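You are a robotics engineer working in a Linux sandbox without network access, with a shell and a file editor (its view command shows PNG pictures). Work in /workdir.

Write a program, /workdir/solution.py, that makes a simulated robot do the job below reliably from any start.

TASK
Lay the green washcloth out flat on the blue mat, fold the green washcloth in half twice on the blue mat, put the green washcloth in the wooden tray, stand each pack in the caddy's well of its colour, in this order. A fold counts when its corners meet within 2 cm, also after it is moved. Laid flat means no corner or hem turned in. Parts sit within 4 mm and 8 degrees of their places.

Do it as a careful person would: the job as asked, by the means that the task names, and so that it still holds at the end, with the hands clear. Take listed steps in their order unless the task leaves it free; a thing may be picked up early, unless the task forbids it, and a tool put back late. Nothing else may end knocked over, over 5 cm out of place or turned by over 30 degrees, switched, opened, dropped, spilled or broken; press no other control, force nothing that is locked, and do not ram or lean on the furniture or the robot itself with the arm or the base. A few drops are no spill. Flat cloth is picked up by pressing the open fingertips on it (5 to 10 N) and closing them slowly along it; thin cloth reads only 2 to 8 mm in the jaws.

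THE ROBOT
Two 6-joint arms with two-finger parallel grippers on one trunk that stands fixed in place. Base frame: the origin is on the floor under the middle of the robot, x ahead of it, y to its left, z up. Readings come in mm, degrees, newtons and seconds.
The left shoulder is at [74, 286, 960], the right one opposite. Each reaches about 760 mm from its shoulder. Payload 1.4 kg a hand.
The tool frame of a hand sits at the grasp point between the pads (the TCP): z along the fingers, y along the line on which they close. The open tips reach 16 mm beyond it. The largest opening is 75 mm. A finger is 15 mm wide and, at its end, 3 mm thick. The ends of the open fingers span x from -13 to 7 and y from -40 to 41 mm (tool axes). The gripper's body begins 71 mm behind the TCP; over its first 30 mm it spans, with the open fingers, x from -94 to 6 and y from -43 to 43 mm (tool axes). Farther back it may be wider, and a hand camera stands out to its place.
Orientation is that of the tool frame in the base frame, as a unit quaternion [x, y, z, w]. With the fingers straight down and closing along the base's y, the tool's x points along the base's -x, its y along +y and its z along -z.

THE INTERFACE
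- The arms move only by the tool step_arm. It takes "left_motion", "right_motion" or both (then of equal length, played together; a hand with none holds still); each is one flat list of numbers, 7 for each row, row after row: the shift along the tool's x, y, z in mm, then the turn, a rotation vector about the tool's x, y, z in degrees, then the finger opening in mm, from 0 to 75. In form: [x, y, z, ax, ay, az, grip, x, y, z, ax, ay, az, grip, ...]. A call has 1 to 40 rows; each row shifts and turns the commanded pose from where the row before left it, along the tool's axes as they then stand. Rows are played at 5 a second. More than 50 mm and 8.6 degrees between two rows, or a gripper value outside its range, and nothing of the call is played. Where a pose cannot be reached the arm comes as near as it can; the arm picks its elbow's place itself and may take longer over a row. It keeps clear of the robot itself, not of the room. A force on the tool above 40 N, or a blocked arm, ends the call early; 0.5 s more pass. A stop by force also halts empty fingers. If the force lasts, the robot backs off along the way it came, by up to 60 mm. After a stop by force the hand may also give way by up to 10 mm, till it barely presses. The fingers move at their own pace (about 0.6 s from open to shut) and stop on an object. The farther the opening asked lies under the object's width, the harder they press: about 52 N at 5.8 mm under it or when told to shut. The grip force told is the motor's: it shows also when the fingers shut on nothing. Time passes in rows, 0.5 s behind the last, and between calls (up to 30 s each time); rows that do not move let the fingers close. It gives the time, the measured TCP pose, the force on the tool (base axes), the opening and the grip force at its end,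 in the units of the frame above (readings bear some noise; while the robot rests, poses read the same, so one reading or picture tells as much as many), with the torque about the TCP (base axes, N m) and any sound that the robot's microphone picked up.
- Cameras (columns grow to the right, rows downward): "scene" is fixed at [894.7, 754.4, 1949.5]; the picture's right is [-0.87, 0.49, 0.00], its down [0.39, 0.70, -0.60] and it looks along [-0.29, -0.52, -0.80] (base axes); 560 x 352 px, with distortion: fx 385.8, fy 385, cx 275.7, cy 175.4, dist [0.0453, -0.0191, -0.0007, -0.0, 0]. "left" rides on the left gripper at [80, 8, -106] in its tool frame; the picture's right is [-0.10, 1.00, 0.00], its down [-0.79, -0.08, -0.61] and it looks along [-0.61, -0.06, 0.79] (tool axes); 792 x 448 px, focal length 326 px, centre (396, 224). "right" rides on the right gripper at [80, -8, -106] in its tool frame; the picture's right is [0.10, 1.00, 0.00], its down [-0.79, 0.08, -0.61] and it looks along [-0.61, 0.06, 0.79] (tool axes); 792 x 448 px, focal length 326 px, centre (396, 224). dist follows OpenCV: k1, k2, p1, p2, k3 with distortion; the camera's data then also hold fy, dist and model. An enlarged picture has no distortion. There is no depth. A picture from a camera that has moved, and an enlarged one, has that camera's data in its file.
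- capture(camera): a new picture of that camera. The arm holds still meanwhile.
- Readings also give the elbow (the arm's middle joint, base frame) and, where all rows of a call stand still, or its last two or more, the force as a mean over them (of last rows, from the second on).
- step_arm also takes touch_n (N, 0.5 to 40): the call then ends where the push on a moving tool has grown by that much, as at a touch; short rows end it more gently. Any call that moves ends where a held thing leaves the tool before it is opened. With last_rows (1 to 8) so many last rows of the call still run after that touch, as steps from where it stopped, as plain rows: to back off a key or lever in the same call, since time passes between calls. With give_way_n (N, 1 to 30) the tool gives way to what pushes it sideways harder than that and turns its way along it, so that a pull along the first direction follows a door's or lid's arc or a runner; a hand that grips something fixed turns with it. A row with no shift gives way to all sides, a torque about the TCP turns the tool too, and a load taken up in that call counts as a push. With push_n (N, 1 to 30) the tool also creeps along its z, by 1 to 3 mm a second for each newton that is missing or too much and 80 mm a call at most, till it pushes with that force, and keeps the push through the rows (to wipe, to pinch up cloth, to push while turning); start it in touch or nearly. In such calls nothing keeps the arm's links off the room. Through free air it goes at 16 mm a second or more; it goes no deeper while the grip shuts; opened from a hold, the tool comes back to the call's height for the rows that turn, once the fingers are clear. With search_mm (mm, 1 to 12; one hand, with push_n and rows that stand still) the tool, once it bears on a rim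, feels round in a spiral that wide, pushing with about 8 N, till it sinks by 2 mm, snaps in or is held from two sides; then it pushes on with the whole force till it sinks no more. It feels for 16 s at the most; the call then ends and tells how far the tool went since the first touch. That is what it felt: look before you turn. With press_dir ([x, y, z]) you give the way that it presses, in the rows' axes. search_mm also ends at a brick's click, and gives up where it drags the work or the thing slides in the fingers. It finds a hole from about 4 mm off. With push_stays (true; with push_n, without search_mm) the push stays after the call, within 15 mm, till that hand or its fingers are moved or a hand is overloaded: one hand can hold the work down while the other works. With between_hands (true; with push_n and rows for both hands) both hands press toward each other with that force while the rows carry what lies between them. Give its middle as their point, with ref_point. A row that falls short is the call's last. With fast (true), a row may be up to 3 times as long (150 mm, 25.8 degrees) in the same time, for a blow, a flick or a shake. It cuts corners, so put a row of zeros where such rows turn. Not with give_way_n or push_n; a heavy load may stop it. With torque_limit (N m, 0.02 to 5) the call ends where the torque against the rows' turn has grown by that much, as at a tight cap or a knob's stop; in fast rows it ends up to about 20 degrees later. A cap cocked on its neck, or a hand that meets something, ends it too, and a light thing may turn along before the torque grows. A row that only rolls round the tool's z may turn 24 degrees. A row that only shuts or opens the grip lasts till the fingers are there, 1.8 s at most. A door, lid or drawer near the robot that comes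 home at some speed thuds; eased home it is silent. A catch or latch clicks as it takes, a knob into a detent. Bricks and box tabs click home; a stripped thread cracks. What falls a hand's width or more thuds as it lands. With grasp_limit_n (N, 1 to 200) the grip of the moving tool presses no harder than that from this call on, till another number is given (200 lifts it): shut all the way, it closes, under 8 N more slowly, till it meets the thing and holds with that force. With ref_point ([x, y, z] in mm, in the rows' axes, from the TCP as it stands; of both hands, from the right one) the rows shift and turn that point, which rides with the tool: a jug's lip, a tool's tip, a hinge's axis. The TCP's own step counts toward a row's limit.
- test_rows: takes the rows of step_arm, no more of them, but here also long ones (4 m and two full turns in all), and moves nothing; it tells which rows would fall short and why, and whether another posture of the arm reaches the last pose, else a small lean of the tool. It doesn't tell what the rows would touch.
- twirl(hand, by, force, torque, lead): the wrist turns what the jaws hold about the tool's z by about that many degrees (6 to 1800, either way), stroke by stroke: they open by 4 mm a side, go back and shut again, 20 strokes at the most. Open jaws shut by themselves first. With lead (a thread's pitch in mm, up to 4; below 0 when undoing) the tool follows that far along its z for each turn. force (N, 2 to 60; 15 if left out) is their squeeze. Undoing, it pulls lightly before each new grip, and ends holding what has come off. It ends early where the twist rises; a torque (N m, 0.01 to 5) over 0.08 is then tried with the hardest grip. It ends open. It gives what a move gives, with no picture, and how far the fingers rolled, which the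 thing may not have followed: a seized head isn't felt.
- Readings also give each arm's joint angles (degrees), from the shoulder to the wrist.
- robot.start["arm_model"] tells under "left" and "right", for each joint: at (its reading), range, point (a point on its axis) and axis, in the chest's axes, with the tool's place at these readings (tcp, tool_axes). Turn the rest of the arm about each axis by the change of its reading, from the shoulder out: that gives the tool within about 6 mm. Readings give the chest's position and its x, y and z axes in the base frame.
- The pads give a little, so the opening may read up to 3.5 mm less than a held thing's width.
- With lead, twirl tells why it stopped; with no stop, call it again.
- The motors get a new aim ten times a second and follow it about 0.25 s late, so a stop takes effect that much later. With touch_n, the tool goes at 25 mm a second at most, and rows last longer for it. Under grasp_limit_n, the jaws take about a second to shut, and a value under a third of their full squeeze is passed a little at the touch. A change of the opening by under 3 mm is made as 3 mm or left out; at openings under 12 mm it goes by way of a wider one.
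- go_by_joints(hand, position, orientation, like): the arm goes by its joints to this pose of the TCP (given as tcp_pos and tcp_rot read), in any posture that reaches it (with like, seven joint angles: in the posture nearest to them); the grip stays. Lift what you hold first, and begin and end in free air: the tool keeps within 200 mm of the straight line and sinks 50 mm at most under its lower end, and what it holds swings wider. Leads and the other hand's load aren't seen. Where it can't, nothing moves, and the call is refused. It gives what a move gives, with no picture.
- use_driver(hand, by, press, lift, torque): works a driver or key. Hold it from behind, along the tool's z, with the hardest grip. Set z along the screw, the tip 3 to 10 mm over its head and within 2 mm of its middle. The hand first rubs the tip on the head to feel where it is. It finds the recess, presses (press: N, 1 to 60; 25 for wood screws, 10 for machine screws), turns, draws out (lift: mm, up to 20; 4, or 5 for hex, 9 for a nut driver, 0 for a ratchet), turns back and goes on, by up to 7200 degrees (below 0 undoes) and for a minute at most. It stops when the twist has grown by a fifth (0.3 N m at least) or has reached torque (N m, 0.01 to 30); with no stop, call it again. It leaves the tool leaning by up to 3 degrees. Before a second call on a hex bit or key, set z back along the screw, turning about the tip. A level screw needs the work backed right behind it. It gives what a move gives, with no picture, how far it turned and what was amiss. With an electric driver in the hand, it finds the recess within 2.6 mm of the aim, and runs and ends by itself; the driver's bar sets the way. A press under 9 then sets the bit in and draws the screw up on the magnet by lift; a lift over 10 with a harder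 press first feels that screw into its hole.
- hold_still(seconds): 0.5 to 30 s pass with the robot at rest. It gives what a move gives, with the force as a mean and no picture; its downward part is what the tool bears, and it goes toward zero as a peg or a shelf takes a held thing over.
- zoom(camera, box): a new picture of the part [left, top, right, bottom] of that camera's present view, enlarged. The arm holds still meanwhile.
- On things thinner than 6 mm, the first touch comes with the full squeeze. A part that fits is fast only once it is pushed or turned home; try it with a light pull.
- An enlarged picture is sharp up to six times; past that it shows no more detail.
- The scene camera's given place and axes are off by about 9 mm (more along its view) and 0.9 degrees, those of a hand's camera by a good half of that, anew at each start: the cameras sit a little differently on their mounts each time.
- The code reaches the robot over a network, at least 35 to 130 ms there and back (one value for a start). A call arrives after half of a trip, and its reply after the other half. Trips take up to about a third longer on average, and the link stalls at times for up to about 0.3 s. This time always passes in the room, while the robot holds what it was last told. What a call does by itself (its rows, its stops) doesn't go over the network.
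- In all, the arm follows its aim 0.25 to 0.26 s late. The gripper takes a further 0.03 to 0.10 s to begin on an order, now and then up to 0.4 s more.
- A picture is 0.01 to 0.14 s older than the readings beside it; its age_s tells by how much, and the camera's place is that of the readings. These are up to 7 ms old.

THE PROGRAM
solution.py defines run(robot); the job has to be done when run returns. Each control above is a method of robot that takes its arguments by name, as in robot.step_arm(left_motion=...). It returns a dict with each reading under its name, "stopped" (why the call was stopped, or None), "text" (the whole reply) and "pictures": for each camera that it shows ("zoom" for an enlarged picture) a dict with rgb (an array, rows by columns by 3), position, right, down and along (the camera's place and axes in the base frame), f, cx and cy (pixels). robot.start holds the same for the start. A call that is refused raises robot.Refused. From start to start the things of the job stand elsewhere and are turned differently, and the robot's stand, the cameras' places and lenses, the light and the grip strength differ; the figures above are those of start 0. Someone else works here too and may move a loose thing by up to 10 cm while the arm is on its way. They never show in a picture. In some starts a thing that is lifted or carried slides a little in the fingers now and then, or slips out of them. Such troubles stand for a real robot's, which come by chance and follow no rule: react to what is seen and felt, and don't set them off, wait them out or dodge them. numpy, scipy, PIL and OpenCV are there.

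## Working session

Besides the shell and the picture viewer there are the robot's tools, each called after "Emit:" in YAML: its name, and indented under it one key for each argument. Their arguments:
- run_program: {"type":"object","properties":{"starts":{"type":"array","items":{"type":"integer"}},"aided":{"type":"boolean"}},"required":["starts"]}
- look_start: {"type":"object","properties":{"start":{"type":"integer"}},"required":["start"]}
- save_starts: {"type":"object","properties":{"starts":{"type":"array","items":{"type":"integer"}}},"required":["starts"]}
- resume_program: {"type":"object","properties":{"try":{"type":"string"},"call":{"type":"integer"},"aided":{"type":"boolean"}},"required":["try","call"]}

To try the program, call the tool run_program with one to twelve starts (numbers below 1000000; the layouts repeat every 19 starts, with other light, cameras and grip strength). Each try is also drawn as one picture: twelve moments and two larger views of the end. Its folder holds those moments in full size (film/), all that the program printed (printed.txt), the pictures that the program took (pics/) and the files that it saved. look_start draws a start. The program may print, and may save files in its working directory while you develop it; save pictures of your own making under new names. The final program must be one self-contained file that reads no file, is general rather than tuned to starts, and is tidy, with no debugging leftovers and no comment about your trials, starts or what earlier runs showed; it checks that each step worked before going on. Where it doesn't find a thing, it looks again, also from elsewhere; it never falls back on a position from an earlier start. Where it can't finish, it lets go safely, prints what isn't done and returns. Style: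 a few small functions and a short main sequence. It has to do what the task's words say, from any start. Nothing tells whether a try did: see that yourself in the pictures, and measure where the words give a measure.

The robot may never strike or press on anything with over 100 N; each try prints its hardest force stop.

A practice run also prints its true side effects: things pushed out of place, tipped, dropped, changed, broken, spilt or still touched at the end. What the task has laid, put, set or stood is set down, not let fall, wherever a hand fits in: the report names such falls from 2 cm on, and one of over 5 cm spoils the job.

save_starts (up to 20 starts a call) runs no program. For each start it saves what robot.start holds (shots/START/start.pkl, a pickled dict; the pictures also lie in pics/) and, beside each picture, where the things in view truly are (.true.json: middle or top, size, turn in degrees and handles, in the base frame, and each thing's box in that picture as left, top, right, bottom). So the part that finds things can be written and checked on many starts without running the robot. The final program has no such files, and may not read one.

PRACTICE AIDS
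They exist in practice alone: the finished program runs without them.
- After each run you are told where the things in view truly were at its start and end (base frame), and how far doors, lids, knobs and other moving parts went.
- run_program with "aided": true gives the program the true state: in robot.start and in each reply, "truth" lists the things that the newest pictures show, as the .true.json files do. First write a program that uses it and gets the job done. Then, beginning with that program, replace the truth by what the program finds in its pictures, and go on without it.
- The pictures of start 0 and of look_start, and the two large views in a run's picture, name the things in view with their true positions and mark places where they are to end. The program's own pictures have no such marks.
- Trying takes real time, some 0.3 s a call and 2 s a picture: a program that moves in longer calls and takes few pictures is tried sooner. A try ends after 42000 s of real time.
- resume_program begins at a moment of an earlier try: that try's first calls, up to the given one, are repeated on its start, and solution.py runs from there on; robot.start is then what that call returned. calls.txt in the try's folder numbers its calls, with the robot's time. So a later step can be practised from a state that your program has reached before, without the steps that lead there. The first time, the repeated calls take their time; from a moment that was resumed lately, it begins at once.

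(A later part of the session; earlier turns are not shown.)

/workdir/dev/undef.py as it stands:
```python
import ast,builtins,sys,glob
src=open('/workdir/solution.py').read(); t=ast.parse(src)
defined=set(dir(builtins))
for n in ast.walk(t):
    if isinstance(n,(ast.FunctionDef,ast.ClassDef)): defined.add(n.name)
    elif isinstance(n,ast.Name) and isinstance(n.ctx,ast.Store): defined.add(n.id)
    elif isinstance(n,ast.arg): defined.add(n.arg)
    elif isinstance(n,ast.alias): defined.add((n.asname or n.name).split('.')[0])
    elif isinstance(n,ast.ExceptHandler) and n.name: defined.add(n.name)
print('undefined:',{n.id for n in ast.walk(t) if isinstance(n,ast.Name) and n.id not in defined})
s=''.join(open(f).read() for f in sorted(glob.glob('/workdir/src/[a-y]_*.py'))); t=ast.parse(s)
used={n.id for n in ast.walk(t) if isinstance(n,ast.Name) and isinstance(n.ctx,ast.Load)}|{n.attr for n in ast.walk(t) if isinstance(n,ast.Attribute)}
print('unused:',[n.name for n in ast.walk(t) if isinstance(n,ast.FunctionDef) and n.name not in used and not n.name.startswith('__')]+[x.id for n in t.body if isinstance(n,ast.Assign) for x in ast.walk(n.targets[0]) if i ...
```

```bash
cd /workdir; cat dev/harness.py; cat dev/e27.py dev/e25.py dev/e36.py; cat dev/sum.sh; cat dev/foldstat.py; cat dev/traystat.py; cat dev/lib.py
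```

```text
# ---------------------------------------------------------------- dev harness
import pickle, time, traceback
np.set_printoptions(suppress=True, linewidth=220, precision=1)
_LOG = open('log.txt', 'w')
def log(*a):
    print(*a, file=_LOG, flush=True)
class Spy:
    def __init__(s, robot, n=0):
        s.r, s.n, s.start, s.Refused, s.truth, s.t0, s.clock, s.pics = robot, n, robot.start, robot.Refused, {}, time.time(), 0, []
        s.note(robot.start)
    def note(s, rep):
        for t in rep.get('truth') or []: s.truth[t['name']] = t
        s.clock = rep.get('clock', s.clock)
    def __getattr__(s, name):
        f = getattr(s.r, name)
        def g(**k):
            s.n += 1; t = time.time(); rep = f(**k); s.note(rep)
            o = {a: b for a, b in k.items() if 'motion' not in a}
            hs = [a[:-7] for a in k if 'motion' in a]
            extra = [l for l in rep['text'].split('\n') if not l.startswith(('left_', 'right_', 'chest', 'clock', 'left joints allow', 'right joints allow', 'taken')) and 'times; it has' not in l]
            log(f'  #{s.n} t={s.clock} rt={time.time()-t:.1f} {name}', len(k[hs[0]+'_motion'])//7 if hs else '', o or '',
                *([f"{h[0]}:{rep[h+'_tcp_pos']} F{rep[h+'_force']} w{rep[h+'_gripper_width']}" for h in hs] if name == 'step_arm' else []), *extra)
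            return rep
        return g
def _plain(o):
    return {k: v.__dict__ if isinstance(v, (Block, Shape)) else v for k, v in o.__dict__.items() if k not in ('robot', 'left', 'right', 'arms', 'reply', 'play', 'look')}
def save(rig, tag, **more):
    pickle.dump(dict(rig=_plain(rig), arms=[a.__dict__ for a in rig.arms], n=rig.robot.n, truth=rig.robot.truth, more=more), open(f'ck_{tag}.pkl', 'wb'))
    log('CHECKPOINT', tag, rig.robot.n)
def load(robot, path, fresh=None):
    d = pickle.load(open(path, 'rb')); rig = Rig.__new__(Rig); rig.__dict__.update(d['rig'])
    rig.robot = Spy(robot, d['n']); rig.robot.truth = d['truth']
    rig.left, rig.right = rig.arms = Arm('left'), Arm('right')
    for a, s in zip(rig.arms, d['arms']): a.__dict__.update(s); a.errors = np.r_[a.errors, 0, 0][:17]; a.lag, a.droop = JOINT_LAG, np.zeros(6); a.lens = getattr(a, 'lens', None) or dict(f=326, cx=396, cy=224)
    if getattr(rig, 'wall', None) is None: rig.wall = Block([0, rig.mat[1] - 1540], 3000, (4000, 2000))
    elif isinstance(rig.wall, dict): w = rig.wall; rig.wall = Block([0, 0], 0); rig.wall.__dict__.update(w)
    if isinstance(getattr(rig, 'tray', None), dict): w = rig.tray; rig.tray = Shape.__new__(Shape); rig.tray.__dict__.update(w)
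    if fresh:
        rig.robot.n = fresh
        for a in rig.arms: a.read(robot.start); a.forget_command(); a.stopped = True; a.grip = 0.0 if a.width < 15 else min(75.0, a.width)
    return rig, d['more']
def dump_view(v):
    return dict(rgb=v.rgb, focal=v.focal, centre=v.centre, place=v.place, axes=v.axes, arm=getattr(getattr(v, 'arm', None), 'name', None),
                joints=getattr(v, 'joints', None), way=getattr(v, 'way', None), width=getattr(v, 'width', None))
def scene_zoom(rig, point, radius, name=None):
    s = pickle.load(open(rig.start_file, 'rb'))['pictures']['scene'] if hasattr(rig, 'start_file') else rig.scene
    v = View(s); c = v.pixels(np.array(point, float)); r = radius * s['f'] / norm(np.array(point) - v.place)
    box = [int(max(0, c[0]-1.6*r)), int(max(0, c[1]-r)), int(min(560, c[0]+1.6*r)), int(min(352, c[1]+r))]
    p = rig.robot.zoom(camera='scene', box=box)['pictures']['zoom']
    if name: cv2.imwrite(f'z_{name}.png', p['rgb'][..., ::-1])
    return p
def start(robot):
    rig = Rig(Spy(robot)); rig.scene = robot.start['pictures']['scene']
    return rig
def tilt_for(a, p, zs, yaw, least=0):
    for t in range(least, 90, 2):
        if all(a.reaches(tip_pose(p, z, facing(yaw, t))) for z in zs): return facing(yaw, t)
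def cloth_truth(rig, tag=''):
    rig.robot.capture(camera='scene'); t = rig.robot.truth['green washcloth']
    log('CLOTH', tag, t['own_corners'], t['lies_open'], t['top_z']); return np.array(t['own_corners'])
def _brief(x):
    if isinstance(x, (Arm, Pack)): return x.name
    if isinstance(x, Shape): return 'S(%s %s yaw %.1f a %.2f u %d)' % (_brief(x.centre), _brief(x.size), x.yaw, x.area / CLOTH ** 2, len(x.unseen))
    if isinstance(x, np.ndarray): return str(x.round(2 if x.size and np.abs(x).max() <= 1.5 else 1).tolist()) if x.size <= 8 else ('R(%.0f,%.0f)' % (yaw_of(x), tilt_of(x)) if x.shape == (3, 3) else f'<{x.shape}>')
    if isinstance(x, (tuple, list)): return '(' + ' '.join(map(_brief, x[:8])) + ')'
    if isinstance(x, dict): return '{' + ' '.join(_brief(k) + ':' + _brief(v) for k, v in x.items()) + '}'
    if isinstance(x, (float, np.floating)): return '%.2f' % x
    return str(x) if isinstance(x, (int, str, bool, np.bool_, np.integer, type(None))) else '.'
def trace(*names):
    def wrapped(name, f):
        def g(*a, **k):
            r = f(*a, **k); log(name, _brief([x for x in a if _brief(x).strip('(). ')]), '->', _brief(r)); return r
        return g
    for name in names: globals()[name] = wrapped(name, globals()[name])
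def top_view(view, shape, centre=None, half=200, marks=(), scale=1.0, z=744):
    c = shape.centre if centre is None else centre
    g = level_grid(c - half, c + half, 1 / scale, z)[::-1, ::-1]; px = view.pixels(g).astype(np.float32)
    im = cv2.remap(view.rgb[..., ::-1].copy(), px[..., 0], px[..., 1], cv2.INTER_LINEAR)
    P = lambda p: tuple(int(round(v)) for v in ((c + half - p[:2]) * scale)[::-1])
    if shape is not None:
        for p in shape.outline[::2]: cv2.circle(im, P(p), 0, (0, 0, 255), -1)
        for k, inw, b in shape.corners():
            p = shape.outline[k]; cv2.line(im, P(p), P(p + 22 * inw), (255, 255, 255), 1); cv2.putText(im, '%d' % b, P(p - 12 * inw), 0, .45, (0, 255, 255), 1)
    for m in marks: cv2.circle(im, P(np.array(m)), 3, (255, 0, 255), 1)
    return im

def gaps(rig, tag):
    """true corners, near to far"""
    if not rig.robot.truth: return
    rig.robot.capture(camera='scene'); t = rig.robot.truth['green washcloth']; C = np.array(t['own_corners'], float); C[:, :2] += rig.off
    log('TRUE', tag, C.round().astype(int).tolist(), 'mid', np.round(np.array(t['centre']) + at(rig.off, 0)), 'open', t['lies_open'], 'top', t['top_z'], 'spread %.0f' % max(norm(a[:2] - b[:2]) for a in C for b in C)); return C
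def watch_cloth():
    """draw each outline that see_cloth gives"""
    global see_cloth
    inner, count = see_cloth, [0]
    def seen(rig, *a, **k):
        views, lk = [], rig.look
        def look(*b): views.append(lk(*b)); return views[-1]
        rig.look = look
        try: sh = inner(rig, *a, **k)
        finally: del rig.look
        t = rig.robot.truth.get('green washcloth'); C = np.array(t['own_corners'])[:, :2] + rig.off if t else ()
        pickle.dump((sh.__dict__, C), open('sh_%02d.pkl' % (count[0] + 1), 'wb'))
        count[0] += 1; cv2.imwrite('t_%02d.png' % count[0], top_view(views[0], sh, marks=C, z=sh.levels[-1], half=190 if sh.size.max() > 170 else 95, scale=1 if sh.size.max() > 170 else 2))
        log('SEE', count[0], _brief(sh), 'views', len(views), 'lack %.1f fill %.3f' % (max(norm(sh.outline - c).min() for c in sh.box), sh.area / sh.size.prod()), *([np.round(C).astype(int).tolist(), [c[2] for c in t['own_corners']], t['lies_open'], 'spread %.0f' % max(norm(a - b) for a in C for b in C)] if t else []))
        return sh
    see_cloth = seen
def layers(rig, tag, yaw=None):
    """true corners from the bottom up, about their middle, in the axes of yaw"""
    C = gaps(rig, tag)
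    if C is None: return
    P = (C[:, :2] - C[:, :2].mean(0)) @ turn('z', yaw or 0)[:2, :2]
    log('   ', tag, ' '.join('%s(%.0f,%.0f|%d)' % (n, *p, z) for n, p, z in zip('DCBA', P, C[:, 2]))); return C
def job():
    import json, fcntl
    with open('/workdir/dev/queue.json', 'r+') as f:
        fcntl.flock(f, fcntl.LOCK_EX); q = json.load(f); f.seek(0); f.truncate(); json.dump(q[1:], f)
    log('JOB', q[0]); return q[0]
def limit(rig, seconds):
    inner, t0 = rig.play, time.time()
    def play(*a, **k):
        if time.time() - t0 > seconds: raise RuntimeError('time limit')
        return inner(*a, **k)
    rig.play = play
def resume(robot, *paths):
    """the checkpoint whose joints match the start"""
    import glob, re
    def miss(path):
        d = pickle.load(open(path, 'rb'))
        return sum(norm(a['joints'] - np.delete(np.array(robot.start[a['name'] + '_joint angles'], float), 2)) for a in d['arms'])
    path = min((f for p in paths for f in glob.glob('/workdir/runs/' + p)), key=miss); log('RESUME', path, miss(path))
    rig, more = load(robot, path)
    rig.scene = pickle.load(open('/workdir/shots/%s/start.pkl' % re.search(r'start(\d+)', path)[1], 'rb'))['pictures']['scene']
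    return rig, more
watch_cloth(); trace('take_hem','free_corner','drag','slide','pinch','realign','free_hem','fold_once','fold_again','into_tray','set_down','watch_well')
exec(open('/workdir/dev/e15.py').read().split('def run(robot)')[0].replace("trace('grasp_pack','into_well','next_move')","trace('move_pack')").replace("; pickle.dump(DUMP,open('held.pkl','wb'))","; DUMP.clear()").replace('stocks>8','stocks>14'))
def staged(name):
    f=globals()[name]; n=[0]
    def g(rig,*a,**k):
        n[0]+=1; save(rig,'%s%d'%(name,n[0]),args=[x.__dict__ for x in a]); r=f(rig,*a,**k); layers(rig,name,getattr(a[0],'yaw',0) if a else 0); return r
    globals()[name]=g
for n in ('lay_flat','fold_once','fold_again','into_tray'): staged(n)
def verdict(rig):
    T=rig.robot.truth; c=T['white hair wash caddy']; C=np.array(T['green washcloth']['own_corners'])[:,:2]
    offs=[(n[0],int(norm(np.array(T[m]['centre'][:2])-c['centre'][:2]-turn('z',c['yaw']+90)[:2,:2]@WELLS[n])),T[m].get('tilt')) for n,m in NAMES.items() if m in T]
    log('VERDICT spread %.0f'%max(norm(a-b) for a in C for b in C),*['%s%d/%s'%o for o in offs])
def run(robot):
    rig=start(robot); limit(rig,2400)
    try:
        views=calibrate(rig); find_wall(rig,views); T=rig.robot.truth
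        rig.off=rig.mat[:2]-np.array(T['blue mat']['top'][:2]); see_tray(rig,views); log('MAT',rig.mat,'TRAY',_brief(rig.tray),T['wooden tray']['centre'][:2]+rig.off,T['wooden tray']['yaw'])
        put_cloth_away(rig); save(rig,'packs'); stand_packs(rig); stand_down(rig); verdict(rig); print('done')
    except Exception as e:
        log(traceback.format_exc()); print('EXC',e)
watch_cloth(); trace('take_hem','free_corner','drag','slide','pinch','realign','free_hem','fold_once','fold_again','into_tray','set_down')
def staged(name):
    f=globals()[name]; n=[0]
    def g(rig,*a,**k):
        n[0]+=1; save(rig,'%s%d'%(name,n[0]),args=[x.__dict__ for x in a]); r=f(rig,*a,**k); layers(rig,name,getattr(a[0],'yaw',0) if a else 0); return r
    globals()[name]=g
for n in ('lay_flat','fold_once','fold_again','into_tray'): staged(n)
def run(robot):
    rig=start(robot); limit(rig,1200)
    try:
        views=calibrate(rig); find_wall(rig,views); T=rig.robot.truth
        rig.off=rig.mat[:2]-np.array(T['blue mat']['top'][:2]); see_tray(rig,views); log('MAT',rig.mat,'TRAY',_brief(rig.tray),T['wooden tray']['centre'][:2]+rig.off,T['wooden tray']['yaw'])
        put_cloth_away(rig); stand_down(rig); print('done')
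    except Exception as e:
        log(traceback.format_exc()); print('EXC',e)
# cloth only, with snapshots in fold 2
exec(open('/workdir/dev/e25.py').read())
_slip=slip_out
def slip_out(rig,arm,width):
    C=gaps(rig,'before release'); log('TIP',arm.name,arm.tip.round(1),'yaw %.1f'%yaw_of(arm.aim[1]),'tilt %.0f'%np.degrees(np.arcsin(abs(arm.aim[1][2,0])))); _slip(rig,arm,width)
#!/bin/bash
# short story of runs: dev/sum.sh runs/037*
for r in "$@"; do echo "== $r $(grep '^  #' $r/log.txt | tail -1 | awk '{print $1,$2}')"; grep -v "^  #\|^TRUE\|^CHECK\|^watch_well\|^HELD\|^  wells\|^STOCK\|^move_pack.*True\|^realign.*\]$\|^free_hem\|^free_corner\|^pinch.*True\|^MAT\|^    lay_flat\|^fold_.*True\|^into_tray.*True\|^Traceback\|^  File\|^    [^fi]\|^    if\|^$" $r/log.txt | sed -e 's/ views / v/; s/\[\[.*\]\] //; s/(S([^)]*))//' | cut -c1-${W:-130}; grep -h "stopped in\|short\|leant" $r/log.txt | grep -v "step_arm 13 .*held thing" | sed -e "s/ l:.*w[0-9][0-9.]* / /; s/ r:.*w[0-9][0-9.]* / /" | cut -c1-150; done
import re,sys,glob,numpy as np
rows=[]
for run in sorted(r for p in sys.argv[1:] for r in glob.glob('runs/'+p)):
    L=open(run+'/log.txt').read().split('\n'); one=two=tray=None
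    for k,l in enumerate(L):
        m=re.match(r'    (fold_once|fold_again|into_tray) D',l)
        if not m or '-> False' in ''.join(x for x in L[k-3:k] if x.startswith(m[1])): continue
        C=np.array(re.findall(r'\((-?\d+),(-?\d+)\|(\d+)\)',l),float)
        if m[1]=='fold_once':
            left=np.argsort(-C[:,1]); l_,r_=left[:2],left[2:]; l_=l_[np.argsort(C[l_,2])]; r_=r_[np.argsort(C[r_,2])]
            t=C[l_].mean(0)-C[r_].mean(0); t=t[:2]/np.linalg.norm(t[:2]); A=np.array([[t[1],-t[0]],t])
            one=np.r_[A@(C[l_[1]]-C[l_[0]])[:2],A@(C[r_[1]]-C[r_[0]])[:2]]; two=tray=None
        sp=max(np.linalg.norm(a[:2]-b[:2]) for a in C for b in C)
        if m[1]=='fold_again' and one is not None: two=np.r_[(C[l_[1]]-C[l_[0]])[:2],(C[r_[1]]-C[r_[0]])[:2],(C[r_[0]]-C[l_[0]])[:2],sp]
        if m[1]=='into_tray': tray=sp,np.ptp(C[:,2])
    if two is not None:
        print('%-12s f1 L(%3.0f,%3.0f) R(%3.0f,%3.0f) | 2-1(%3.0f,%3.0f) 3-4(%3.0f,%3.0f) 4-1(%3.0f,%3.0f) sp %2.0f'%(run[5:],*one,*two),'| tray %.0f dz %.0f'%tray if tray else ''); rows.append(np.r_[one,two])
R=np.array(rows); R=R[R[:,-1]<40]; print('mean',R.mean(0).round(1)); print('sd  ',R.std(0).round(1))
exec(open('/workdir/dev/lib.py').read())
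import re
rows=[]
for run in sorted(r for p in sys.argv[1:] for r in glob.glob('runs/'+p)):
  L=open(run+'/log.txt').read().split('\n')
  for k in [i for i,l in enumerate(L) if l.startswith('into_tray') and 'True' in l]:
    j=max(i for i in range(k) if L[i].startswith('CHECKPOINT into_tray')); T=lambda l:np.array(eval(re.search(r'\[\[.*?\]\]',l)[0]),float)
    mid=lambda l:np.array(re.search(r'mid \[(.*?)\]',l)[1].split(),float)
    lb=[l for l in L[:j] if l.startswith('TRUE')][-1]; le=[l for l in L[k:] if l.startswith('TRUE')][0]; B,E=T(lb),T(le); o=np.argsort(B[:,2]); B,E=B[o],E[o]
    pl=[i for i in range(j,k) if L[i].startswith('pinch')][-1]; m=re.search(r'\((\[.*?\]) R\((-?\d+),(\d+)\)',L[pl]); p=np.array(eval(m[1]))
    A0=turn('z',heading(mid(lb)[:2]-B[:,:2].mean(0)))[:2,:2]; A1=turn('z',heading(mid(le)[:2]-E[:,:2].mean(0)))[:2,:2]
    b=(B[:,:2]-B[:,:2].mean(0))@A0; e=(E[:,:2]-E[:,:2].mean(0))@A1; f=lambda v:'(%3.0f,%3.0f)'%tuple(v); sp=lambda P:max(norm(x-y) for x in P for y in P)
    S=[x for x in L[pl-4:pl] if 'step_arm' in x][-3:]; F=eval(re.search(r' F(\[.*?\])',S[0])[1])[2]; w=re.search(r' w([\d.]+)',S[-1])[1]
    print(run[5:].ljust(11),'t'+m[3],'F%4.1f w%4s'%(F,w),'in',f((p-B[:,:2].mean(0))@A0),'before',*map(f,b),'change',*map(f,e-b),'sp %2.0f %2.0f'%(sp(b),sp(e)),'z',(E[:,2]-745).astype(int)); rows.append((e-b).ravel())
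print('mean',np.mean(rows,0).round(1)); print('sd  ',np.std(rows,0).round(1))
import json,glob,pickle,os,sys
exec(''.join(open(f).read() for f in sorted(glob.glob('/workdir/src/[a-y]_*.py'))))
sys.path.insert(0,'/workdir/dev')
from mont import mont
np.set_printoptions(suppress=True,linewidth=220,precision=1)
def pic(path):
    d=json.load(open(path[:-4]+'.json')); d['rgb']=cv2.imread(path)[...,::-1].copy(); return d
def undump(d,arms=None):
    v=View(dict(rgb=d['rgb'],f=d['focal'][0],cx=d['centre'][0]+.5,cy=d['centre'][1]+.5),(d['place'],d['axes']))
    v.joints,v.way,v.width=d['joints'],d['way'],d['width']; v.arm=arms[d['arm']] if arms else Arm(d['arm'] or 'left'); return v
def arms_of(ck):
    d=pickle.load(open(ck,'rb')); A={}
    for s in d['arms']: a=Arm(s['name']); a.errors=np.r_[s['errors'],0,0][:17]; a.lens=s.get('lens'); A[a.name]=a
    return A,d
def run_view(path,arm,width=0):
    """a View with the calibrated pose, from a picture saved by a run"""
    d=pic(path); v=View(d); R=v.axes@arm.mount[1].T; U,_,W=np.linalg.svd(R); R=U@W
    q=arm.inverse((v.place-R@arm.mount[0],R)); v.place,v.axes=arm.camera_pose(arm.true_pose(q,0,arm.errors)); v.arm,v.joints,v.way,v.width=arm,q,np.zeros(6),width
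    return v
exec(open('/workdir/dev/draw.py').read())

def rig_of(run):
    A,d=arms_of(sorted(glob.glob(run+'/ck_lay_flat1.pkl'))[0]); rig=Rig.__new__(Rig); rig.__dict__.update(d['rig']); rig.left,rig.right=rig.arms=A['left'],A['right']
    t=rig.tray; rig.tray=Shape.__new__(Shape); rig.tray.__dict__.update(t); w=rig.wall; rig.wall=Block([0,0],0); rig.wall.__dict__.update(w); return rig

def pic_of(run):
    calls=[int(l.split()[0][1:]) for l in open(run+'/log.txt') if l.startswith('  #') and (' capture ' in l or ' zoom ' in l)]
    return dict(zip(calls,sorted(f for f in glob.glob(run+'/pics/*.png') if not f.split('/')[-1].startswith('000'))))
def shape_of(run,n):
    d,C=pickle.load(open(run+'/sh_%02d.pkl'%n,'rb')); s=Shape.__new__(Shape); s.__dict__.update(d); return s,C
def rect(v,c,half=110,step=0.7,z=747):
    g=level_grid(c-half,c+half,step,z)[::-1,::-1]; px=v.pixels(g).astype(np.float32)
    return cv2.remap(v.rgb[...,::-1].copy(),px[...,0],px[...,1],cv2.INTER_LINEAR),lambda p:tuple(int(round(x)) for x in ((c+half-p[:2])/step)[::-1])
def realigns(run):
    """each realign call of a run: stage, shape, true corners, view, point, fit"""
    import re
    rig=rig_of(run); P=pic_of(run); n=call=w=0; stage=''
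    for l in open(run+'/log.txt'):
        if l.startswith('SEE'): n=int(l.split()[1])
        if l.startswith('CHECKPOINT'): stage=l.split()[1]; k=0
        if l.startswith('  #'):
            call=int(l.split()[0][1:]); m=re.findall(r' w(-?[\d.]+)',l); w=float(m[0]) if m else w
        if l.startswith('realign'):
            f=P[call]; arm=rig.left if 'left' in f else rig.right; s,C=shape_of(run,n); k+=1
            yield stage,k,s,C,run_view(f,arm,w),np.array(eval(re.search(r'\) (\[.*?\]) 100',l)[1])),eval(l.split('->')[1])
```

```bash
cd /workdir; cat dev/e38.py | head -40; cat dev/build.sh; cat dev/relstat.py; cat src/[a-y]_*.py > solution.py; python3 dev/undef.py; cp -r src /tmp/src_073
```

```text
# which layers does a small pinch on top catch?
def run(robot):
    rig,more=resume(robot,'06[4-9]*/ck_fold_again*.pkl','06[4-9]*/ck_into_tray*.pkl'); limit(rig,700); J=job(); arm=rig.left
    try:
        for width,inset,layers_ in J:
            s=see_cloth(rig,TWO_LAYERS); corner=s.tip(s.yaw+135); p=corner+inset*toward(s.yaw-45); R=leaning(arm,p,PINCH_HEIGHTS,s.yaw-45)
            hover(rig,{arm:(p,R)},width); ok=pinch(rig,{arm:(p,R)},None,layers_); w=arm.width
            rig.move({arm:[tip_pose(p,TABLE+70,R)]},15,rest=1); rig.robot.capture(camera='scene'); C=np.array(rig.robot.truth['green washcloth']['own_corners'])
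            log('M',width,inset,'w',w,arm.width,'z',(C[:,2]-740).round(),'d',norm(C[:,:2]+rig.off-p).round())
            rig.move({arm:[tip_pose(p,TABLE+18,R)]},15,rest=1); let_go(rig,[arm],width)
    except Exception as e:
        log(traceback.format_exc()); print('EXC',e)
#!/bin/bash
# usage: dev/build.sh experiment.py  -> solution.py
cd /workdir; cat $(ls src/[a-y]_*.py) dev/harness.py "$1" > solution.py; python3 -m py_compile solution.py && echo built
exec(open('/workdir/dev/lib.py').read())
import re
rows=[]
for run in sorted(r for p in sys.argv[1:] for r in glob.glob('runs/'+p)):
  L=open(run+'/log.txt').read().split('\n')
  for k in [i for i,l in enumerate(L) if l.startswith('TIP')]:
    j=max(i for i in range(k) if L[i].startswith('CHECKPOINT fold_again')); n=int([l for l in L[:j] if l.startswith('SEE')][-1].split()[1])
    s,C0=shape_of(run,n); T=lambda l:np.array(eval(re.search(r'\[\[.*?\]\]',l)[0]),float)
    Z=T([l for l in L[:j] if l.startswith('TRUE')][-1])[:,2]
    right,left=s.tip(s.yaw-115),s.tip(s.yaw+135); A=turn('z',heading(left-right)-90)[:2,:2]
    o=np.argsort(-(C0@A)[:,1]); a,b=o[:2],o[2:]; o=[*a[np.argsort(Z[a])],*b[np.argsort(-Z[b])]]
    B=T(L[k-1])[o]; E=T([l for l in L[k:] if l.startswith('TRUE')][0])[o]; tip=np.array(re.search(r'\[(.*?)\]',L[k])[1].split(),float)
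    fits=[eval(l.split('->')[1]) for l in L[j:k] if l.startswith('realign')]; w=[float(re.findall(r' w(-?[\d.]+)',l)[0]) for l in L[j:k] if 'step_arm' in l][-1]
    f=lambda v:'(%3.0f,%3.0f)'%tuple(v[:2]@A); last=[x for x in fits if x][-1]
    r=np.r_[(left+last[:2]-B[0,:2])@A,(tip-B[0])[:2]@A,(E[0]-B[0])[:2]@A,(E[2]-E[0])[:2]@A,(E[3]-E[0])[:2]@A]; rows.append(r)
    print(run[5:].ljust(11),L[k].split()[1][0],'t'+L[k].split()[-1].ljust(2),'w%.1f'%w,'n%d%s'%(len(fits)-1,'!'*fits.count(None)),'seen-L1',f(left+last[:2]-B[0,:2]),'tip-L1',f(tip-B[0]),'z%2.0f'%(tip[2]-740),'L3-tip',f(B[2]-tip),'%2.0f'%(B[2,2]-tip[2]),'L4-tip',f(B[3]-tip),'%2.0f'%(B[3,2]-tip[2]),'rel',f(E[0]-B[0]),'2-1',f(E[1]-E[0]),'3-1',f(E[2]-E[0]),'4-1',f(E[3]-E[0]),'z4 %2.0f'%(E[3,2]-740))
print('mean',np.mean(rows,0).round(1)); print('sd  ',np.std(rows,0).round(1))
undefined: set()
unused: []
```

Emit:
run_program:
  starts: [1]

```text
start 1: the program ran to its end; ended at 1220 s after 548 calls; force stops 0; side effects: none; picture: runs/074_start1/film.png
truly, at the start (base frame, mm): green washcloth middle [315.0, 285.0, 755.0], its own corners [[396.0, 279.0, 746.0], [376.0, 213.0, 746.0], [237.0, 152.0, 743.0], [226.0, 402.0, 743.0]], 51% lying open; blue mat top [428.0, -50.0, 741.0], turned -90.0 degrees; towel basket top [619.0, 265.0, 745.0], turned -101.0 degrees; baby shampoo bottle middle [342.0, -408.0, 795.0], turned 54.0 degrees; hair rinse bottle middle [486.0, -530.0, 790.0], turned -167.0 degrees; curl spray can middle [360.0, -256.0, 792.0], turned 46.0 degrees; hair butter jar middle [401.0, -521.0, 767.0], turned -141.0 degrees; scalp oil bottle middle [380.0, -339.0, 775.0], turned 165.0 degrees; hair foam bottle middle [241.0, -537.0, 782.0], turned -132.0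 degrees; white hair wash caddy middle [488.0, -360.0, 755.0], turned -90.0 degrees; wooden tray middle [619.0, 265.0, 760.0], turned -101.0 degrees
truly, at the end (base frame, mm): green washcloth middle [622.0, 272.0, 761.0], its own corners [[542.0, 230.0, 753.0], [551.0, 216.0, 748.0], [559.0, 244.0, 768.0], [545.0, 229.0, 759.0]], 26% lying open; blue mat top [428.0, -50.0, 741.0], turned -90.0 degrees; towel basket top [619.0, 265.0, 745.0], turned -101.0 degrees; baby shampoo bottle middle [529.0, -297.0, 800.0], turned 74.0 degrees; hair rinse bottle middle [530.0, -552.0, 757.0], turned -111.0 degrees; curl spray can middle [527.0, -424.0, 797.0], turned 58.0 degrees; hair butter jar middle [459.0, -296.0, 772.0], turned -109.0 degrees; scalp oil bottle middle [460.0, -359.0, 780.0], turned 163.0 degrees; hair foam bottle middle [459.0, -423.0, 787.0], turned -53.0 degrees; white hair wash caddy middle [488.0, -360.0, 755.0], turned -90.0 degrees; yellow toddler t-shirt middle [447.0, 592.0, 760.0], its own corners (two of the hem, then the upper outer ends) [[402.0, 613.0, 741.0], [434.0, 609.0, 742.0], [385.0, 622.0, 743.0], [477.0, 538.0, 741.0]], the middle of its top edge [454.0, 661.0, 742.0], 28% lying open; wooden tray middle [619.0, 265.0, 760.0], turned -101.0 degrees
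Not done: stand the packs in their wells (not in their wells: teal).
```

View /workdir/runs/074_start1/film.png

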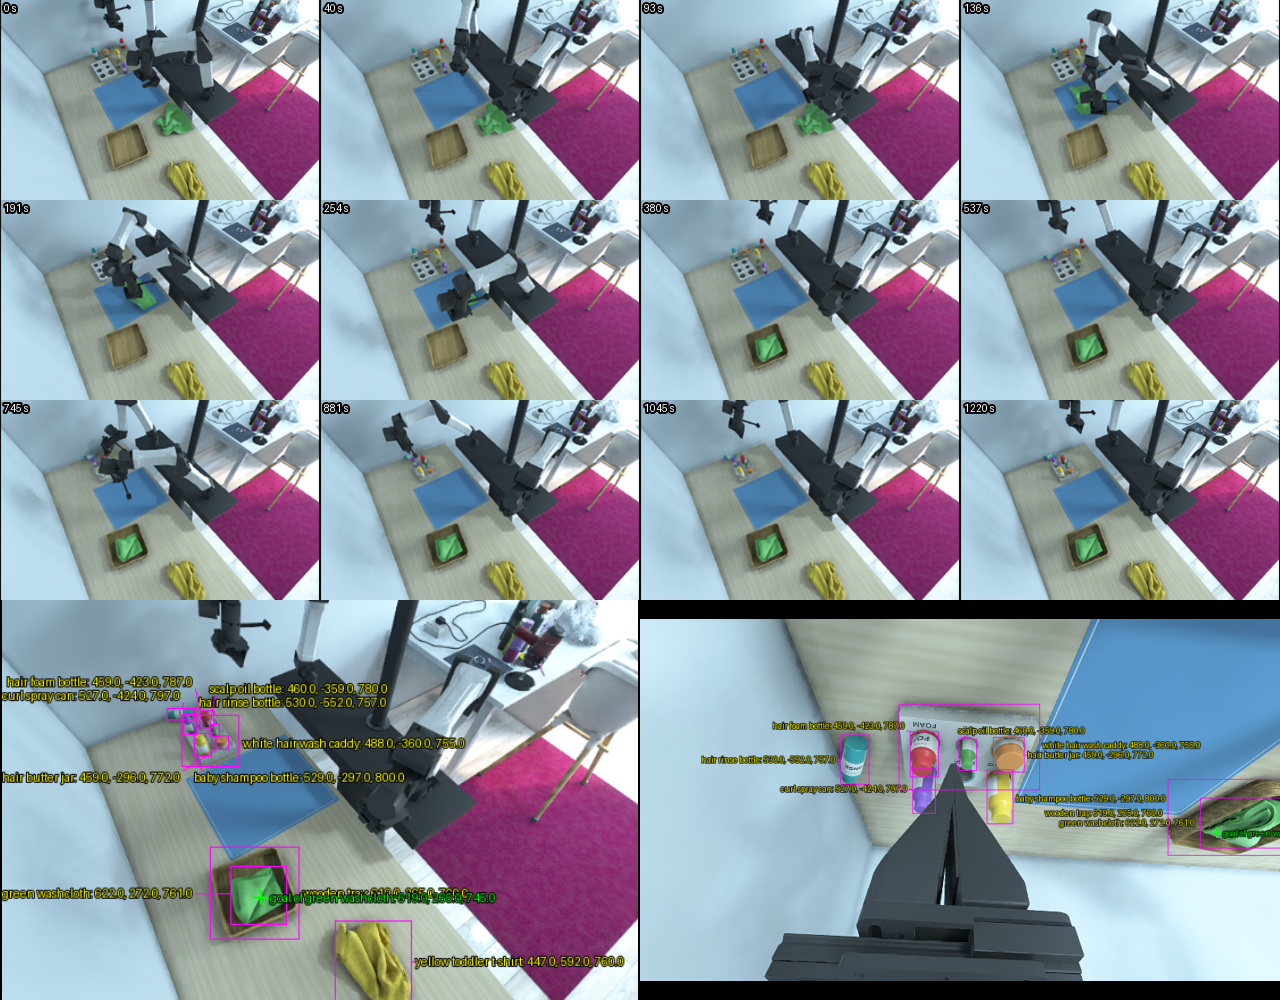

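```bash
cd /workdir; cat src/h_packs.py; head -c 1500 runs/074_start1/calls.txt; ls runs/074_start1
```

```text
# ---------------------------------------------------------------- standing the packs in their wells

PACK_GRIP = 36.0        # newtons
PACKS_TOP = WELL_FLOOR + 110


def update_wells(packs, seen):
    """The wells keep their pattern: move it as a whole to where most of them were seen, and add the new ones."""
    pairs = [(pack.well, well) for pack, well in zip(packs, seen) if pack.well is not None and well is not None]
    if len(pairs) >= 3:
        old, new = (np.array(side) @ [1, 1j] for side in zip(*pairs))
        turns = [((new[j] - new[i]) / (old[j] - old[i]), i) for i, j in itertools.permutations(range(len(old)), 2)]
        agree = max((np.abs((old - old[i]) * spin / abs(spin) + new[i] - new) < 5 for spin, i in turns), key=np.sum)
        old, new = old[agree], new[agree]
        spin = np.exp(1j * np.angle(np.vdot(old - old.mean(), new - new.mean())))
        for pack in packs:
            if pack.well is not None and agree.sum() >= 3:
                moved = (pack.well @ [1, 1j] - old.mean()) * spin + new.mean()
                pack.well = np.array([moved.real, moved.imag])
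    for pack, well in zip(packs, seen):
        pack.well = well if pack.well is None else pack.well


def take_stock(rig, packs):
    """Look over the table's right side, from more places while a pack or a well is missing."""
    views = []
    for count, offset in enumerate(((-130, -340), (60, -350), (-170, -230), (-60, -60), (-180, -450), (200, -380), (150, -80))):
        views += survey(rig, rig.right, at(rig.mat[:2] + offset, CADDY_TOP), 2, 440)
        if count == 0 or not views:
            continue
        find_wall(rig, views)
        low, high = np.array([rig.mat[0] - 240, rig.wall.centre[1] + 1000]), rig.mat[:2] + [420, 170]
        update_wells(packs, [find_well(views, pack, low, high)[0] for pack in packs])
        for pack in packs:
            foot, axis, match = find_pack(views, pack, low, high)
            if match > 0.22 and axis[2] < 1:
                middle = foot + axis * pack.height / 2
                close = survey(rig, rig.right, middle, 3, 370)
                if len(close) > 1:
                    foot, axis, match = find_pack(close, pack, middle[:2] - 110, middle[:2] + 110)
            pack.foot, pack.axis = (foot, axis) if match > 0.22 else (None, None)
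        if all(pack.foot is not None and pack.well is not None for pack in packs):
            return


def obstacles(rig, packs, but, caddy_top=CADDY_TOP):
    wells = np.array([pack.well for pack in packs if pack.well is not None])
    along = np.linalg.svd(wells - wells.mean(0))[2][0]
    caddy = Block(wells.mean(0), caddy_top, (204, 152), heading(along))
    return [rig.wall, caddy] + [block for pack in packs if pack is not but for block in pack.blocks()]


def pose_cost(arm, pose, width, blocks):
    """How awkward and how tight it is to come down to a pose among the wall and the other blocks."""
    if not arm.reaches(pose, 4) or not arm.reaches(shifted(pose, UP * 35), 2):
        return np.inf
    room = min(clearance(pose, width, blocks), blocks[0].distance(arm.wrist_motor(pose)).min())
    roll = abs(wrap(yaw_of(pose[1]) - arm.bearing(pose[0])))
    stretched = not arm.reaches(shifted(pose, at(toward(arm.bearing(pose[0])) * 20, 45)), 2)
    misses = sum(norm(p - pose[0]) < 25 and norm(rotvec(R.T @ pose[1])) < 20 for p, R in arm.misses)
    return np.inf if room < 2 else max(0, 17 - room) ** 2 / 2 + roll / 8 + 30 * stretched + 30 * misses


def best_heading(arm, point, tilt, width, blocks):
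    poses = [(point, facing(arm.bearing(point) + off, tilt)) for off in range(-105, 106, 15)]
    return min(((pose_cost(arm, pose, width, blocks), pose) for pose in poses), key=lambda item: item[0])


def plan_into_well(rig, packs, pack):
    """The cheapest way to take a standing pack to its well, as (cost, opening, grasp, release)."""
    arm, plans = rig.right, []
    around, at_well = obstacles(rig, packs, pack), obstacles(rig, packs, pack, CADDY_TOP - 14)
    for tilt, height in itertools.product(range(0, 57, 7), {max(48, pack.shoulder - 8), max(48, pack.shoulder + 4)}):
        extra = tilt / 4 + (height > pack.shoulder) * 6
        if plans and min(plan[0] for plan in plans) < extra:
            continue
        second, release = best_heading(arm, at(pack.well, WELL_FLOOR + height), tilt, 2 * pack.radius + 9, at_well)
        for spare, dearer in ((18, 0), (10, 12)) if second < np.inf else ():
            first, grasp = best_heading(arm, pack.foot + UP * height, tilt, 2 * pack.radius + spare, around)
            plans.append((first + second + extra + dearer, 2 * pack.radius + spare, grasp, release))
    return min(plans, key=lambda plan: plan[0], default=(np.inf,))


def free_spot(rig, blocks):
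    """A place on the mat with room round it, in easy reach of the right hand."""
    spots = [at((x, rig.mat[1] + y), MAT_TOP) for x in np.arange(rig.mat[0] - 140, 500, 40) for y in (-70, 0, 70)]
    return max(spots, key=lambda p: min(130, *(b.distance(p) for b in blocks)) - abs(norm((p - rig.right.base)[:2]) - 410))


def plan_off_its_side(rig, packs, pack):
    """The cheapest way to stand a fallen pack on the mat, or else to lay it there where it can be taken better."""
    arm, blocks, plans = rig.right, obstacles(rig, packs, pack), []
    spot = free_spot(rig, blocks)
    width, rise = 2 * pack.radius + 16, np.degrees(np.arcsin(pack.axis[2]))
    for part, flip, tilt in itertools.product((0.6, 0.8, 0.35), (1, -1), range(-48, 49, 8)):
        point = pack.foot + pack.axis * part * pack.height + UP * max(0, 21 - pack.radius)
        grasp = point, facing(heading(flip * pack.axis), tilt)
        first = pose_cost(arm, grasp, width, blocks) + 100 * abs(part - 0.6)
        if first < np.inf:
            height = (point - pack.foot) @ pack.axis
            cost, release = best_heading(arm, at(spot, MAT_TOP + height), tilt + (90 - rise) * flip, width, blocks)
            plans.append((first + cost + 2 * max(0, abs(tilt + (90 - rise) * flip) - 40), width, grasp, release))
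            for side in (-90, 90):
                release = at(spot, MAT_TOP + max(21, pack.radius)), facing(arm.bearing(spot) + side, tilt - rise * flip)
                plans.append((first + pose_cost(arm, release, width, blocks) + 300 + abs(tilt), width, grasp, release))
    return min(plans, key=lambda plan: plan[0], default=(np.inf,))


def next_move(rig, packs):
    """The pack to move next and its plan: far and right wells come first, and packs that are hemmed in last."""
    waiting = [pack for pack in packs if pack.foot is not None and pack.well is not None and not pack.seated]
    options = []
    for rank, pack in enumerate(sorted(waiting, key=lambda pack: pack.well @ [-3, 1])):
        plan = (plan_into_well if pack.stands else plan_off_its_side)(rig, packs, pack)
        options.append((plan[0] + 25 * rank - 60 * (not pack.stands), pack, plan))
        if options[-1][0] < 25 * (rank + 1):
            break
    cost, pack, plan = min(options, key=lambda option: option[0], default=(np.inf, None, None))
    return (pack, *plan[1:]) if cost < np.inf else None


def lifted(arm, pose, z):
    return arm.leaned(shifted(pose, UP * max(0, z - pose[0][2])))


def grasp_pack(rig, pack, width, grasp):
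    """Take a pack after another look at it; gives its foot and axis in the tool's frame, or None."""
    arm, middle = rig.right, pack.foot + pack.axis * pack.height / 2
    arm.grip = width
    above = lifted(arm, grasp, PACKS_TOP + 50)
    back = pose_to_see(arm, middle, yaw_of(grasp[1]), PACKS_TOP + 55, np.clip(tilt_of(grasp[1]) - 20, 0, 20), 20)
    rig.swing({arm: back if back and min(clearance(back, width, []), rig.wall_room(arm, back, width)) > 15 else above})
    for first in (True, False):
        views = [rig.look(arm)]
        foot, axis, match = fit_standing(views, pack, pack.foot) if pack.stands else fit_lying(views, pack, pack.foot, pack.axis)
        if first and (match < 0.25 or norm(foot - pack.foot) > 13):
            return None
        if match > 0.3 and norm(foot - pack.foot) < (13 if first else 7):
            grasp, pack.foot, pack.axis = shifted(grasp, foot - pack.foot), foot, axis
        if first:
            if not (rig.swing({arm: lifted(arm, grasp, PACKS_TOP + 40)}, rest=0)
                    and rig.move({arm: [lifted(arm, grasp, grasp[0][2] + 35), grasp]}, 10, rest=2)):
                rig.move({arm: [lifted(arm, arm.aim, PACKS_TOP + 50)]}, 15)
                return None
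        elif norm(arm.pose[0] - grasp[0]) > 2.5:
            rig.move({arm: [grasp]}, rest=2)
            rig.settle([arm], 1.5, 2)
    rig.set_grip([arm], 0, rows=4, grasp_limit_n=PACK_GRIP)
    p, R = arm.pose
    return ((pack.foot - p) @ R * [1, 0, 1], unit(pack.axis @ R * [1, 0, 1])) if carries(arm, pack) else None


def carries(arm, pack):
    return 2 * pack.cap - 4 < arm.width < 2 * pack.radius + 3


def upright_at(foot, hold, R):
    """The pose near the orientation R in which the held pack stands upright with its foot at a point."""
    R = rotmat(np.degrees(np.cross(R @ hold[1], UP))) @ R
    return foot - R @ hold[0], R


def wells_shift(view, packs, pack):
    """By how much the rings around a pack's well lie off where they were thought to be."""
    known = [other for other in packs if other.well is not None]

    def score(x):
        parts = [np.array(ring_match([view], other, other.well + x)) * np.exp(-(norm(other.well - pack.well) / 60) ** 2)
                 for other in known]
        total, count = sum(parts)
        return total / (count + 6)

    tries = level_grid((-33, -33), (34, 34), 3.0, 0)[..., :2].reshape(-1, 2)
    shift, match = climb(score, tries[(score(tries) - norm(tries) / 600).argmax()], (1.2, 1.2))
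    return shift if match > 0.1 else None


def watch_well(rig, packs, pack):
    """Bring the left hand's camera to where it sees a pack's well from the mat's side, past the other packs."""
    arm, wells = rig.left, np.array([other.well for other in packs if other.well is not None])
    middle, others, options = at(wells.mean(0), CADDY_TOP + 30), obstacles(rig, packs, pack)[2:], []
    for yaw, distance, tilt in itertools.product(range(-90, -44, 8), range(400, 700, 40), range(5, 50, 8)):
        R = facing(yaw, tilt)
        pose = middle - facing(yaw, tilt + 22)[:, 2] * distance - R @ arm.mount[0], R
        if pose[0][1] > wells[:, 1].max() + 230 and pose[0][2] > 860 and arm.reaches(pose, 5):
            line = np.linspace(at(pack.well, CADDY_TOP + 5), arm.camera_pose(pose)[0], 60)
            hidden = pack.radius - min([pack.radius] + [block.distance(line).min() for block in others])
            options.append((yaw + distance / 12 + abs(tilt - 25) / 2 + 3 * hidden, pose))
    arm.grip = 0.0
    _, pose = min(options, key=lambda option: option[0], default=(0, arm.aim))
    if norm(pose[0] - arm.aim[0]) > 30:
        rig.swing({arm: pose})


def sight_held(rig, packs, pack, hold):
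    """Look at the held pack and at the rings with both cameras; gives how the pack sits in the fingers."""
    p, R = rig.right.pose
    foot, axis = p + R @ hold[0], R @ hold[1]
    around = box_points((-45, 45), (-45, 45), (-8, foot[2] + pack.height + 12 - CADDY_TOP), 200) + at(pack.well, CADDY_TOP)
    views = [rig.look(rig.right), close_look(rig, rig.left, around)]
    shift = wells_shift(views[0], packs, pack)
    for other in packs if shift is not None else ():
        other.shift_well(shift)
    shift = wells_shift(views[1], packs, pack)
    if shift is None:
        return hold
    views[1].place = views[1].place - at(shift, 0)
    fingers = np.split(hand_points((p, R), rig.right.width)[0], 2)
    views[1].free &= ~covered_by(views[1], fingers, int(3 * views[1].focal[0] / norm(p - views[1].place)))
    foot, seen_axis, match = fit_free(views, pack, foot, axis)
    return ((foot - p) @ R, seen_axis @ R if norm(seen_axis - axis) > 0.08 else hold[1]) if match > 0.2 else hold


def into_well(rig, packs, pack, hold, R):
    """Bring the held pack's foot over its ring by sight and lower it; tells whether it went in."""
    arm = rig.right

    def lower(z, step, off=(0, 0)):
        rig.move({arm: [upright_at(at(pack.well + off, z), hold, R)]}, step, rest=2)
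        return arm.pose[0] + arm.pose[1] @ hold[0]

    lower(CADDY_TOP + 24, 12)
    rig.settle([arm], 2.0, 2)
    hold = sight_held(rig, packs, pack, hold)
    for off in ((0, 0), (0, 0), (1.5, 0), (-1.5, 0), (0, 1.5), (0, -1.5), (3, 0), (-3, 0)):
        for _ in range(3):
            lower(CADDY_TOP + 6, 6, off)
            rig.settle([arm], 1.0, 2)
            if not carries(arm, pack):
                return False
            hold = sight_held(rig, packs, pack, hold)
            if norm((arm.pose[0] + arm.pose[1] @ hold[0] - at(pack.well + off, CADDY_TOP + 6)) * [1, 1, 0.3]) < 1.6:
                break
        if lower(CADDY_TOP - 6, 3, off)[2] < CADDY_TOP - 3.2 and lower(CADDY_TOP - 14, 3, off)[2] < CADDY_TOP - 9:
            lower(WELL_FLOOR, 4, off)
            pack.foot, pack.axis = at(pack.well, WELL_FLOOR), UP
            return True
        lower(CADDY_TOP + 12, 6)
    return False


def carry_pack(rig, pack, hold, goal):
    """Lift the held pack over the others and bring it above a pose; tells whether it is still held."""
    arm, high = rig.right, PACKS_TOP + 18 + norm(hold[0])
    rig.move({arm: [lifted(arm, shifted(arm.aim, UP), high)]}, 18)
    if carries(arm, pack):
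        rig.swing({arm: lifted(arm, goal, high)}, 30, rest=0)
    return carries(arm, pack)


def move_pack(rig, packs, pack, width, grasp, release):
    """Carry out one plan; tells whether the pack now stands in its well."""
    arm, stood, done = rig.right, pack.stands, False
    hold = grasp_pack(rig, pack, width, grasp)
    arm.misses.append(grasp if hold is None else release)       # should the pack be left over, it is tried another way
    if hold is not None:
        if carry_pack(rig, pack, hold, release) and stood:
            watch_well(rig, packs, pack)
            done = into_well(rig, packs, pack, hold, release[1])
            if not done:
                rig.swing({rig.left: parked(rig.left)})
                spot = free_spot(rig, obstacles(rig, packs, pack))
                release = upright_at(spot, hold, facing(arm.bearing(spot), tilt_of(release[1])))
        if not done and carries(arm, pack) and carry_pack(rig, pack, hold, release):
            rig.move({arm: [lifted(arm, release, release[0][2] + 15), shifted(release, -UP)]}, 10, rest=2)
        width = 2 * pack.radius + 9
    if hold is not None or arm.grip == 0:
        rig.set_grip([arm], width, rows=3, grasp_limit_n=200)
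        rig.move({arm: [lifted(arm, arm.aim, arm.aim[0][2] + 25), lifted(arm, shifted(arm.aim, UP * 26), PACKS_TOP + 50)]}, 15)
    return done


def stand_packs(rig):
    packs = all_packs()
    for _ in range(16):
        rig.swing({rig.left: parked(rig.left)})
        take_stock(rig, packs)
        if all(pack.well is not None and pack.seated for pack in packs):
            return
        move, watching = next_move(rig, packs), False
        while move:
            clear_of_left = move[0].stands and move[0].foot[1] < rig.mat[1] - 130
            if watching and not clear_of_left:
                rig.swing({rig.left: parked(rig.left)})
            watching = move_pack(rig, packs, *move)
            move = next_move(rig, packs) if watching else None
    raise GiveUp('not in their wells: ' + ', '.join(p.name for p in packs if p.well is None or not p.seated))


1 3.0 s step_arm
2 5.0 s step_arm
3 9.6 s step_arm
4 9.7 s capture
5 11.7 s step_arm
6 11.8 s capture
7 14.2 s step_arm
8 14.2 s capture
9 16.8 s step_arm
10 16.8 s capture
11 18.7 s step_arm
12 18.7 s capture
13 20.1 s step_arm
14 20.2 s capture
15 20.3 s zoom
16 21.6 s step_arm
17 25.8 s step_arm
18 28.9 s step_arm
19 33.1 s step_arm
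20 33.1 s capture
21 35.2 s step_arm
22 35.2 s capture
23 37.6 s step_arm
24 37.7 s capture
25 39.9 s step_arm
26 40.0 s capture
27 42.0 s step_arm
28 42.1 s capture
29 43.5 s step_arm
30 43.6 s capture
31 43.7 s zoom
32 44.9 s step_arm
33 48.4 s step_arm
34 54.6 s step_arm
35 54.6 s capture
36 54.9 s capture
37 60.0 s step_arm
38 60.0 s capture
39 62.5 s step_arm
40 62.5 s capture
41 87.9 s step_arm
42 93.5 s step_arm
43 95.0 s step_arm
44 96.7 s step_arm
45 97.5 s step_arm
46 98.3 s step_arm
47 99.0 s step_arm
48 109.1 s step_arm
49 110.4 s step_arm
50 111.2 s step_arm
51 115.8 s step_arm
52 116.8 s step_arm
53 118.3 s step_arm
54 120.5 s step_arm
55 120.5 s capture
56 126.1 s step_arm
57 126.2 s capture
58 128.2 s step_arm
59 128.2 s capture
60 131.5 s step_arm
61 131.6 s capture
62 131.7 s capture
63 133.3 s step_arm
64 134.7 s step_arm
65 136.3 s step_arm
66 137.1 s step_arm
67 137.9 s step_arm
68 141.1 s step_arm
69 142.4 s step_arm
70 148.8 s step_arm
71 153.3 s step_arm
72 154.8 s step_arm
73 156.8 s step_arm
74 156.9 s capture
75 160.2 s step_arm
76 160.3 s capture
77 162.1 s step_arm
78 162.2 s capture
79 170.1 s step_arm
80 170.1 s ccalls.txt
film
film.png
pics
printed.txt
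solution.py
```

```bash
cd /workdir; awk '$2>290 && $2<560' runs/074_start1/calls.txt | awk '{printf "%s:%s:%s ", $1,$2,substr($4,1,1)}' | fold -w 200; echo; ls runs/074_start1/pics/*.png | wc -l; python3 - <<'E'
import glob
calls=[int(l.split()[0]) for l in open('/workdir/runs/074_start1/calls.txt') if 'capture' in l or 'zoom' in l]
P=sorted(f for f in glob.glob('/workdir/runs/074_start1/pics/*.png') if not f.split('/')[-1].startswith('000'))
print([(c,p.split('/')[-1]) for c,p in zip(calls,P) if 175<c<260])
E
```

```text
142:292.1:s 143:309.3:s 144:311.7:s 145:315.9:s 146:315.9:c 147:322.5:s 148:322.6:c 149:327.6:s 150:329.6:s 151:329.7:c 152:334.1:s 153:334.2:c 154:336.4:s 155:336.4:c 156:341.1:s 157:341.1:c 158:358.
5:s 159:358.6:c 160:359.8:s 161:362.6:s 162:362.6:c 163:364.9:s 164:366.8:s 165:368.9:s 166:370.1:s 167:371.3:s 168:372.1:g 169:375.8:s 170:375.9:c 171:380.3:s 172:380.4:c 173:382.6:s 174:382.6:c 175:
387.2:s 176:387.3:c 177:407.4:s 178:407.5:c 179:408.7:s 180:411.5:s 181:411.5:c 182:413.5:s 183:414.9:s 184:415.7:g 185:418.7:s 186:420.9:s 187:422.0:s 188:423.2:s 189:426.2:s 190:426.3:c 191:430.7:s 
192:430.7:c 193:432.9:s 194:433.0:c 195:437.6:s 196:437.7:c 197:457.7:s 198:457.8:c 199:459.0:s 200:461.8:s 201:461.8:c 202:463.0:s 203:465.0:s 204:467.2:s 205:469.6:s 206:474.2:s 207:476.5:s 208:477.
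9:s 209:479.4:s 210:479.4:c 211:479.5:z 212:481.5:s 213:482.8:s 214:484.2:s 215:484.3:c 216:484.3:z 217:486.2:s 218:487.6:s 219:489.3:s 220:489.4:c 221:489.4:z 222:491.2:s 223:492.6:s 224:494.0:s 225:
494.1:c 226:494.1:z 227:496.5:s 228:498.0:s 229:499.6:s 230:501.2:s 231:503.2:s 232:507.9:s 233:508.0:c 234:509.8:s 235:512.8:s 236:512.8:c 237:514.0:s 238:516.0:s 239:518.3:s 240:520.4:s 241:521.6:s 
242:526.2:s 243:527.0:g 244:530.2:s 245:530.2:c 246:534.6:s 247:534.7:c 248:536.9:s 249:537.0:c 250:541.5:s 251:541.6:c 252:550.8:s 253:550.9:c 254:553.3:s 255:553.3:c 256:555.5:s 257:555.6:c 
193
[(176, '206_right.png'), (178, '209_right.png'), (181, '212_right.png'), (190, '221_right.png'), (192, '224_right.png'), (194, '226_right.png'), (196, '228_right.png'), (198, '231_right.png'), (201, '234_right.png'), (210, '243_right.png'), (211, '244_zoom.png'), (215, '249_right.png'), (216, '250_zoom.png'), (220, '254_right.png'), (221, '255_zoom.png'), (225, '259_right.png'), (226, '260_zoom.png'), (233, '267_right.png'), (236, '271_right.png'), (245, '280_right.png'), (247, '282_right.png'), (249, '285_right.png'), (251, '287_right.png'), (253, '289_right.png'), (255, '291_right.png'), (257, '293_right.png'), (259, '296_right.png')]
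```

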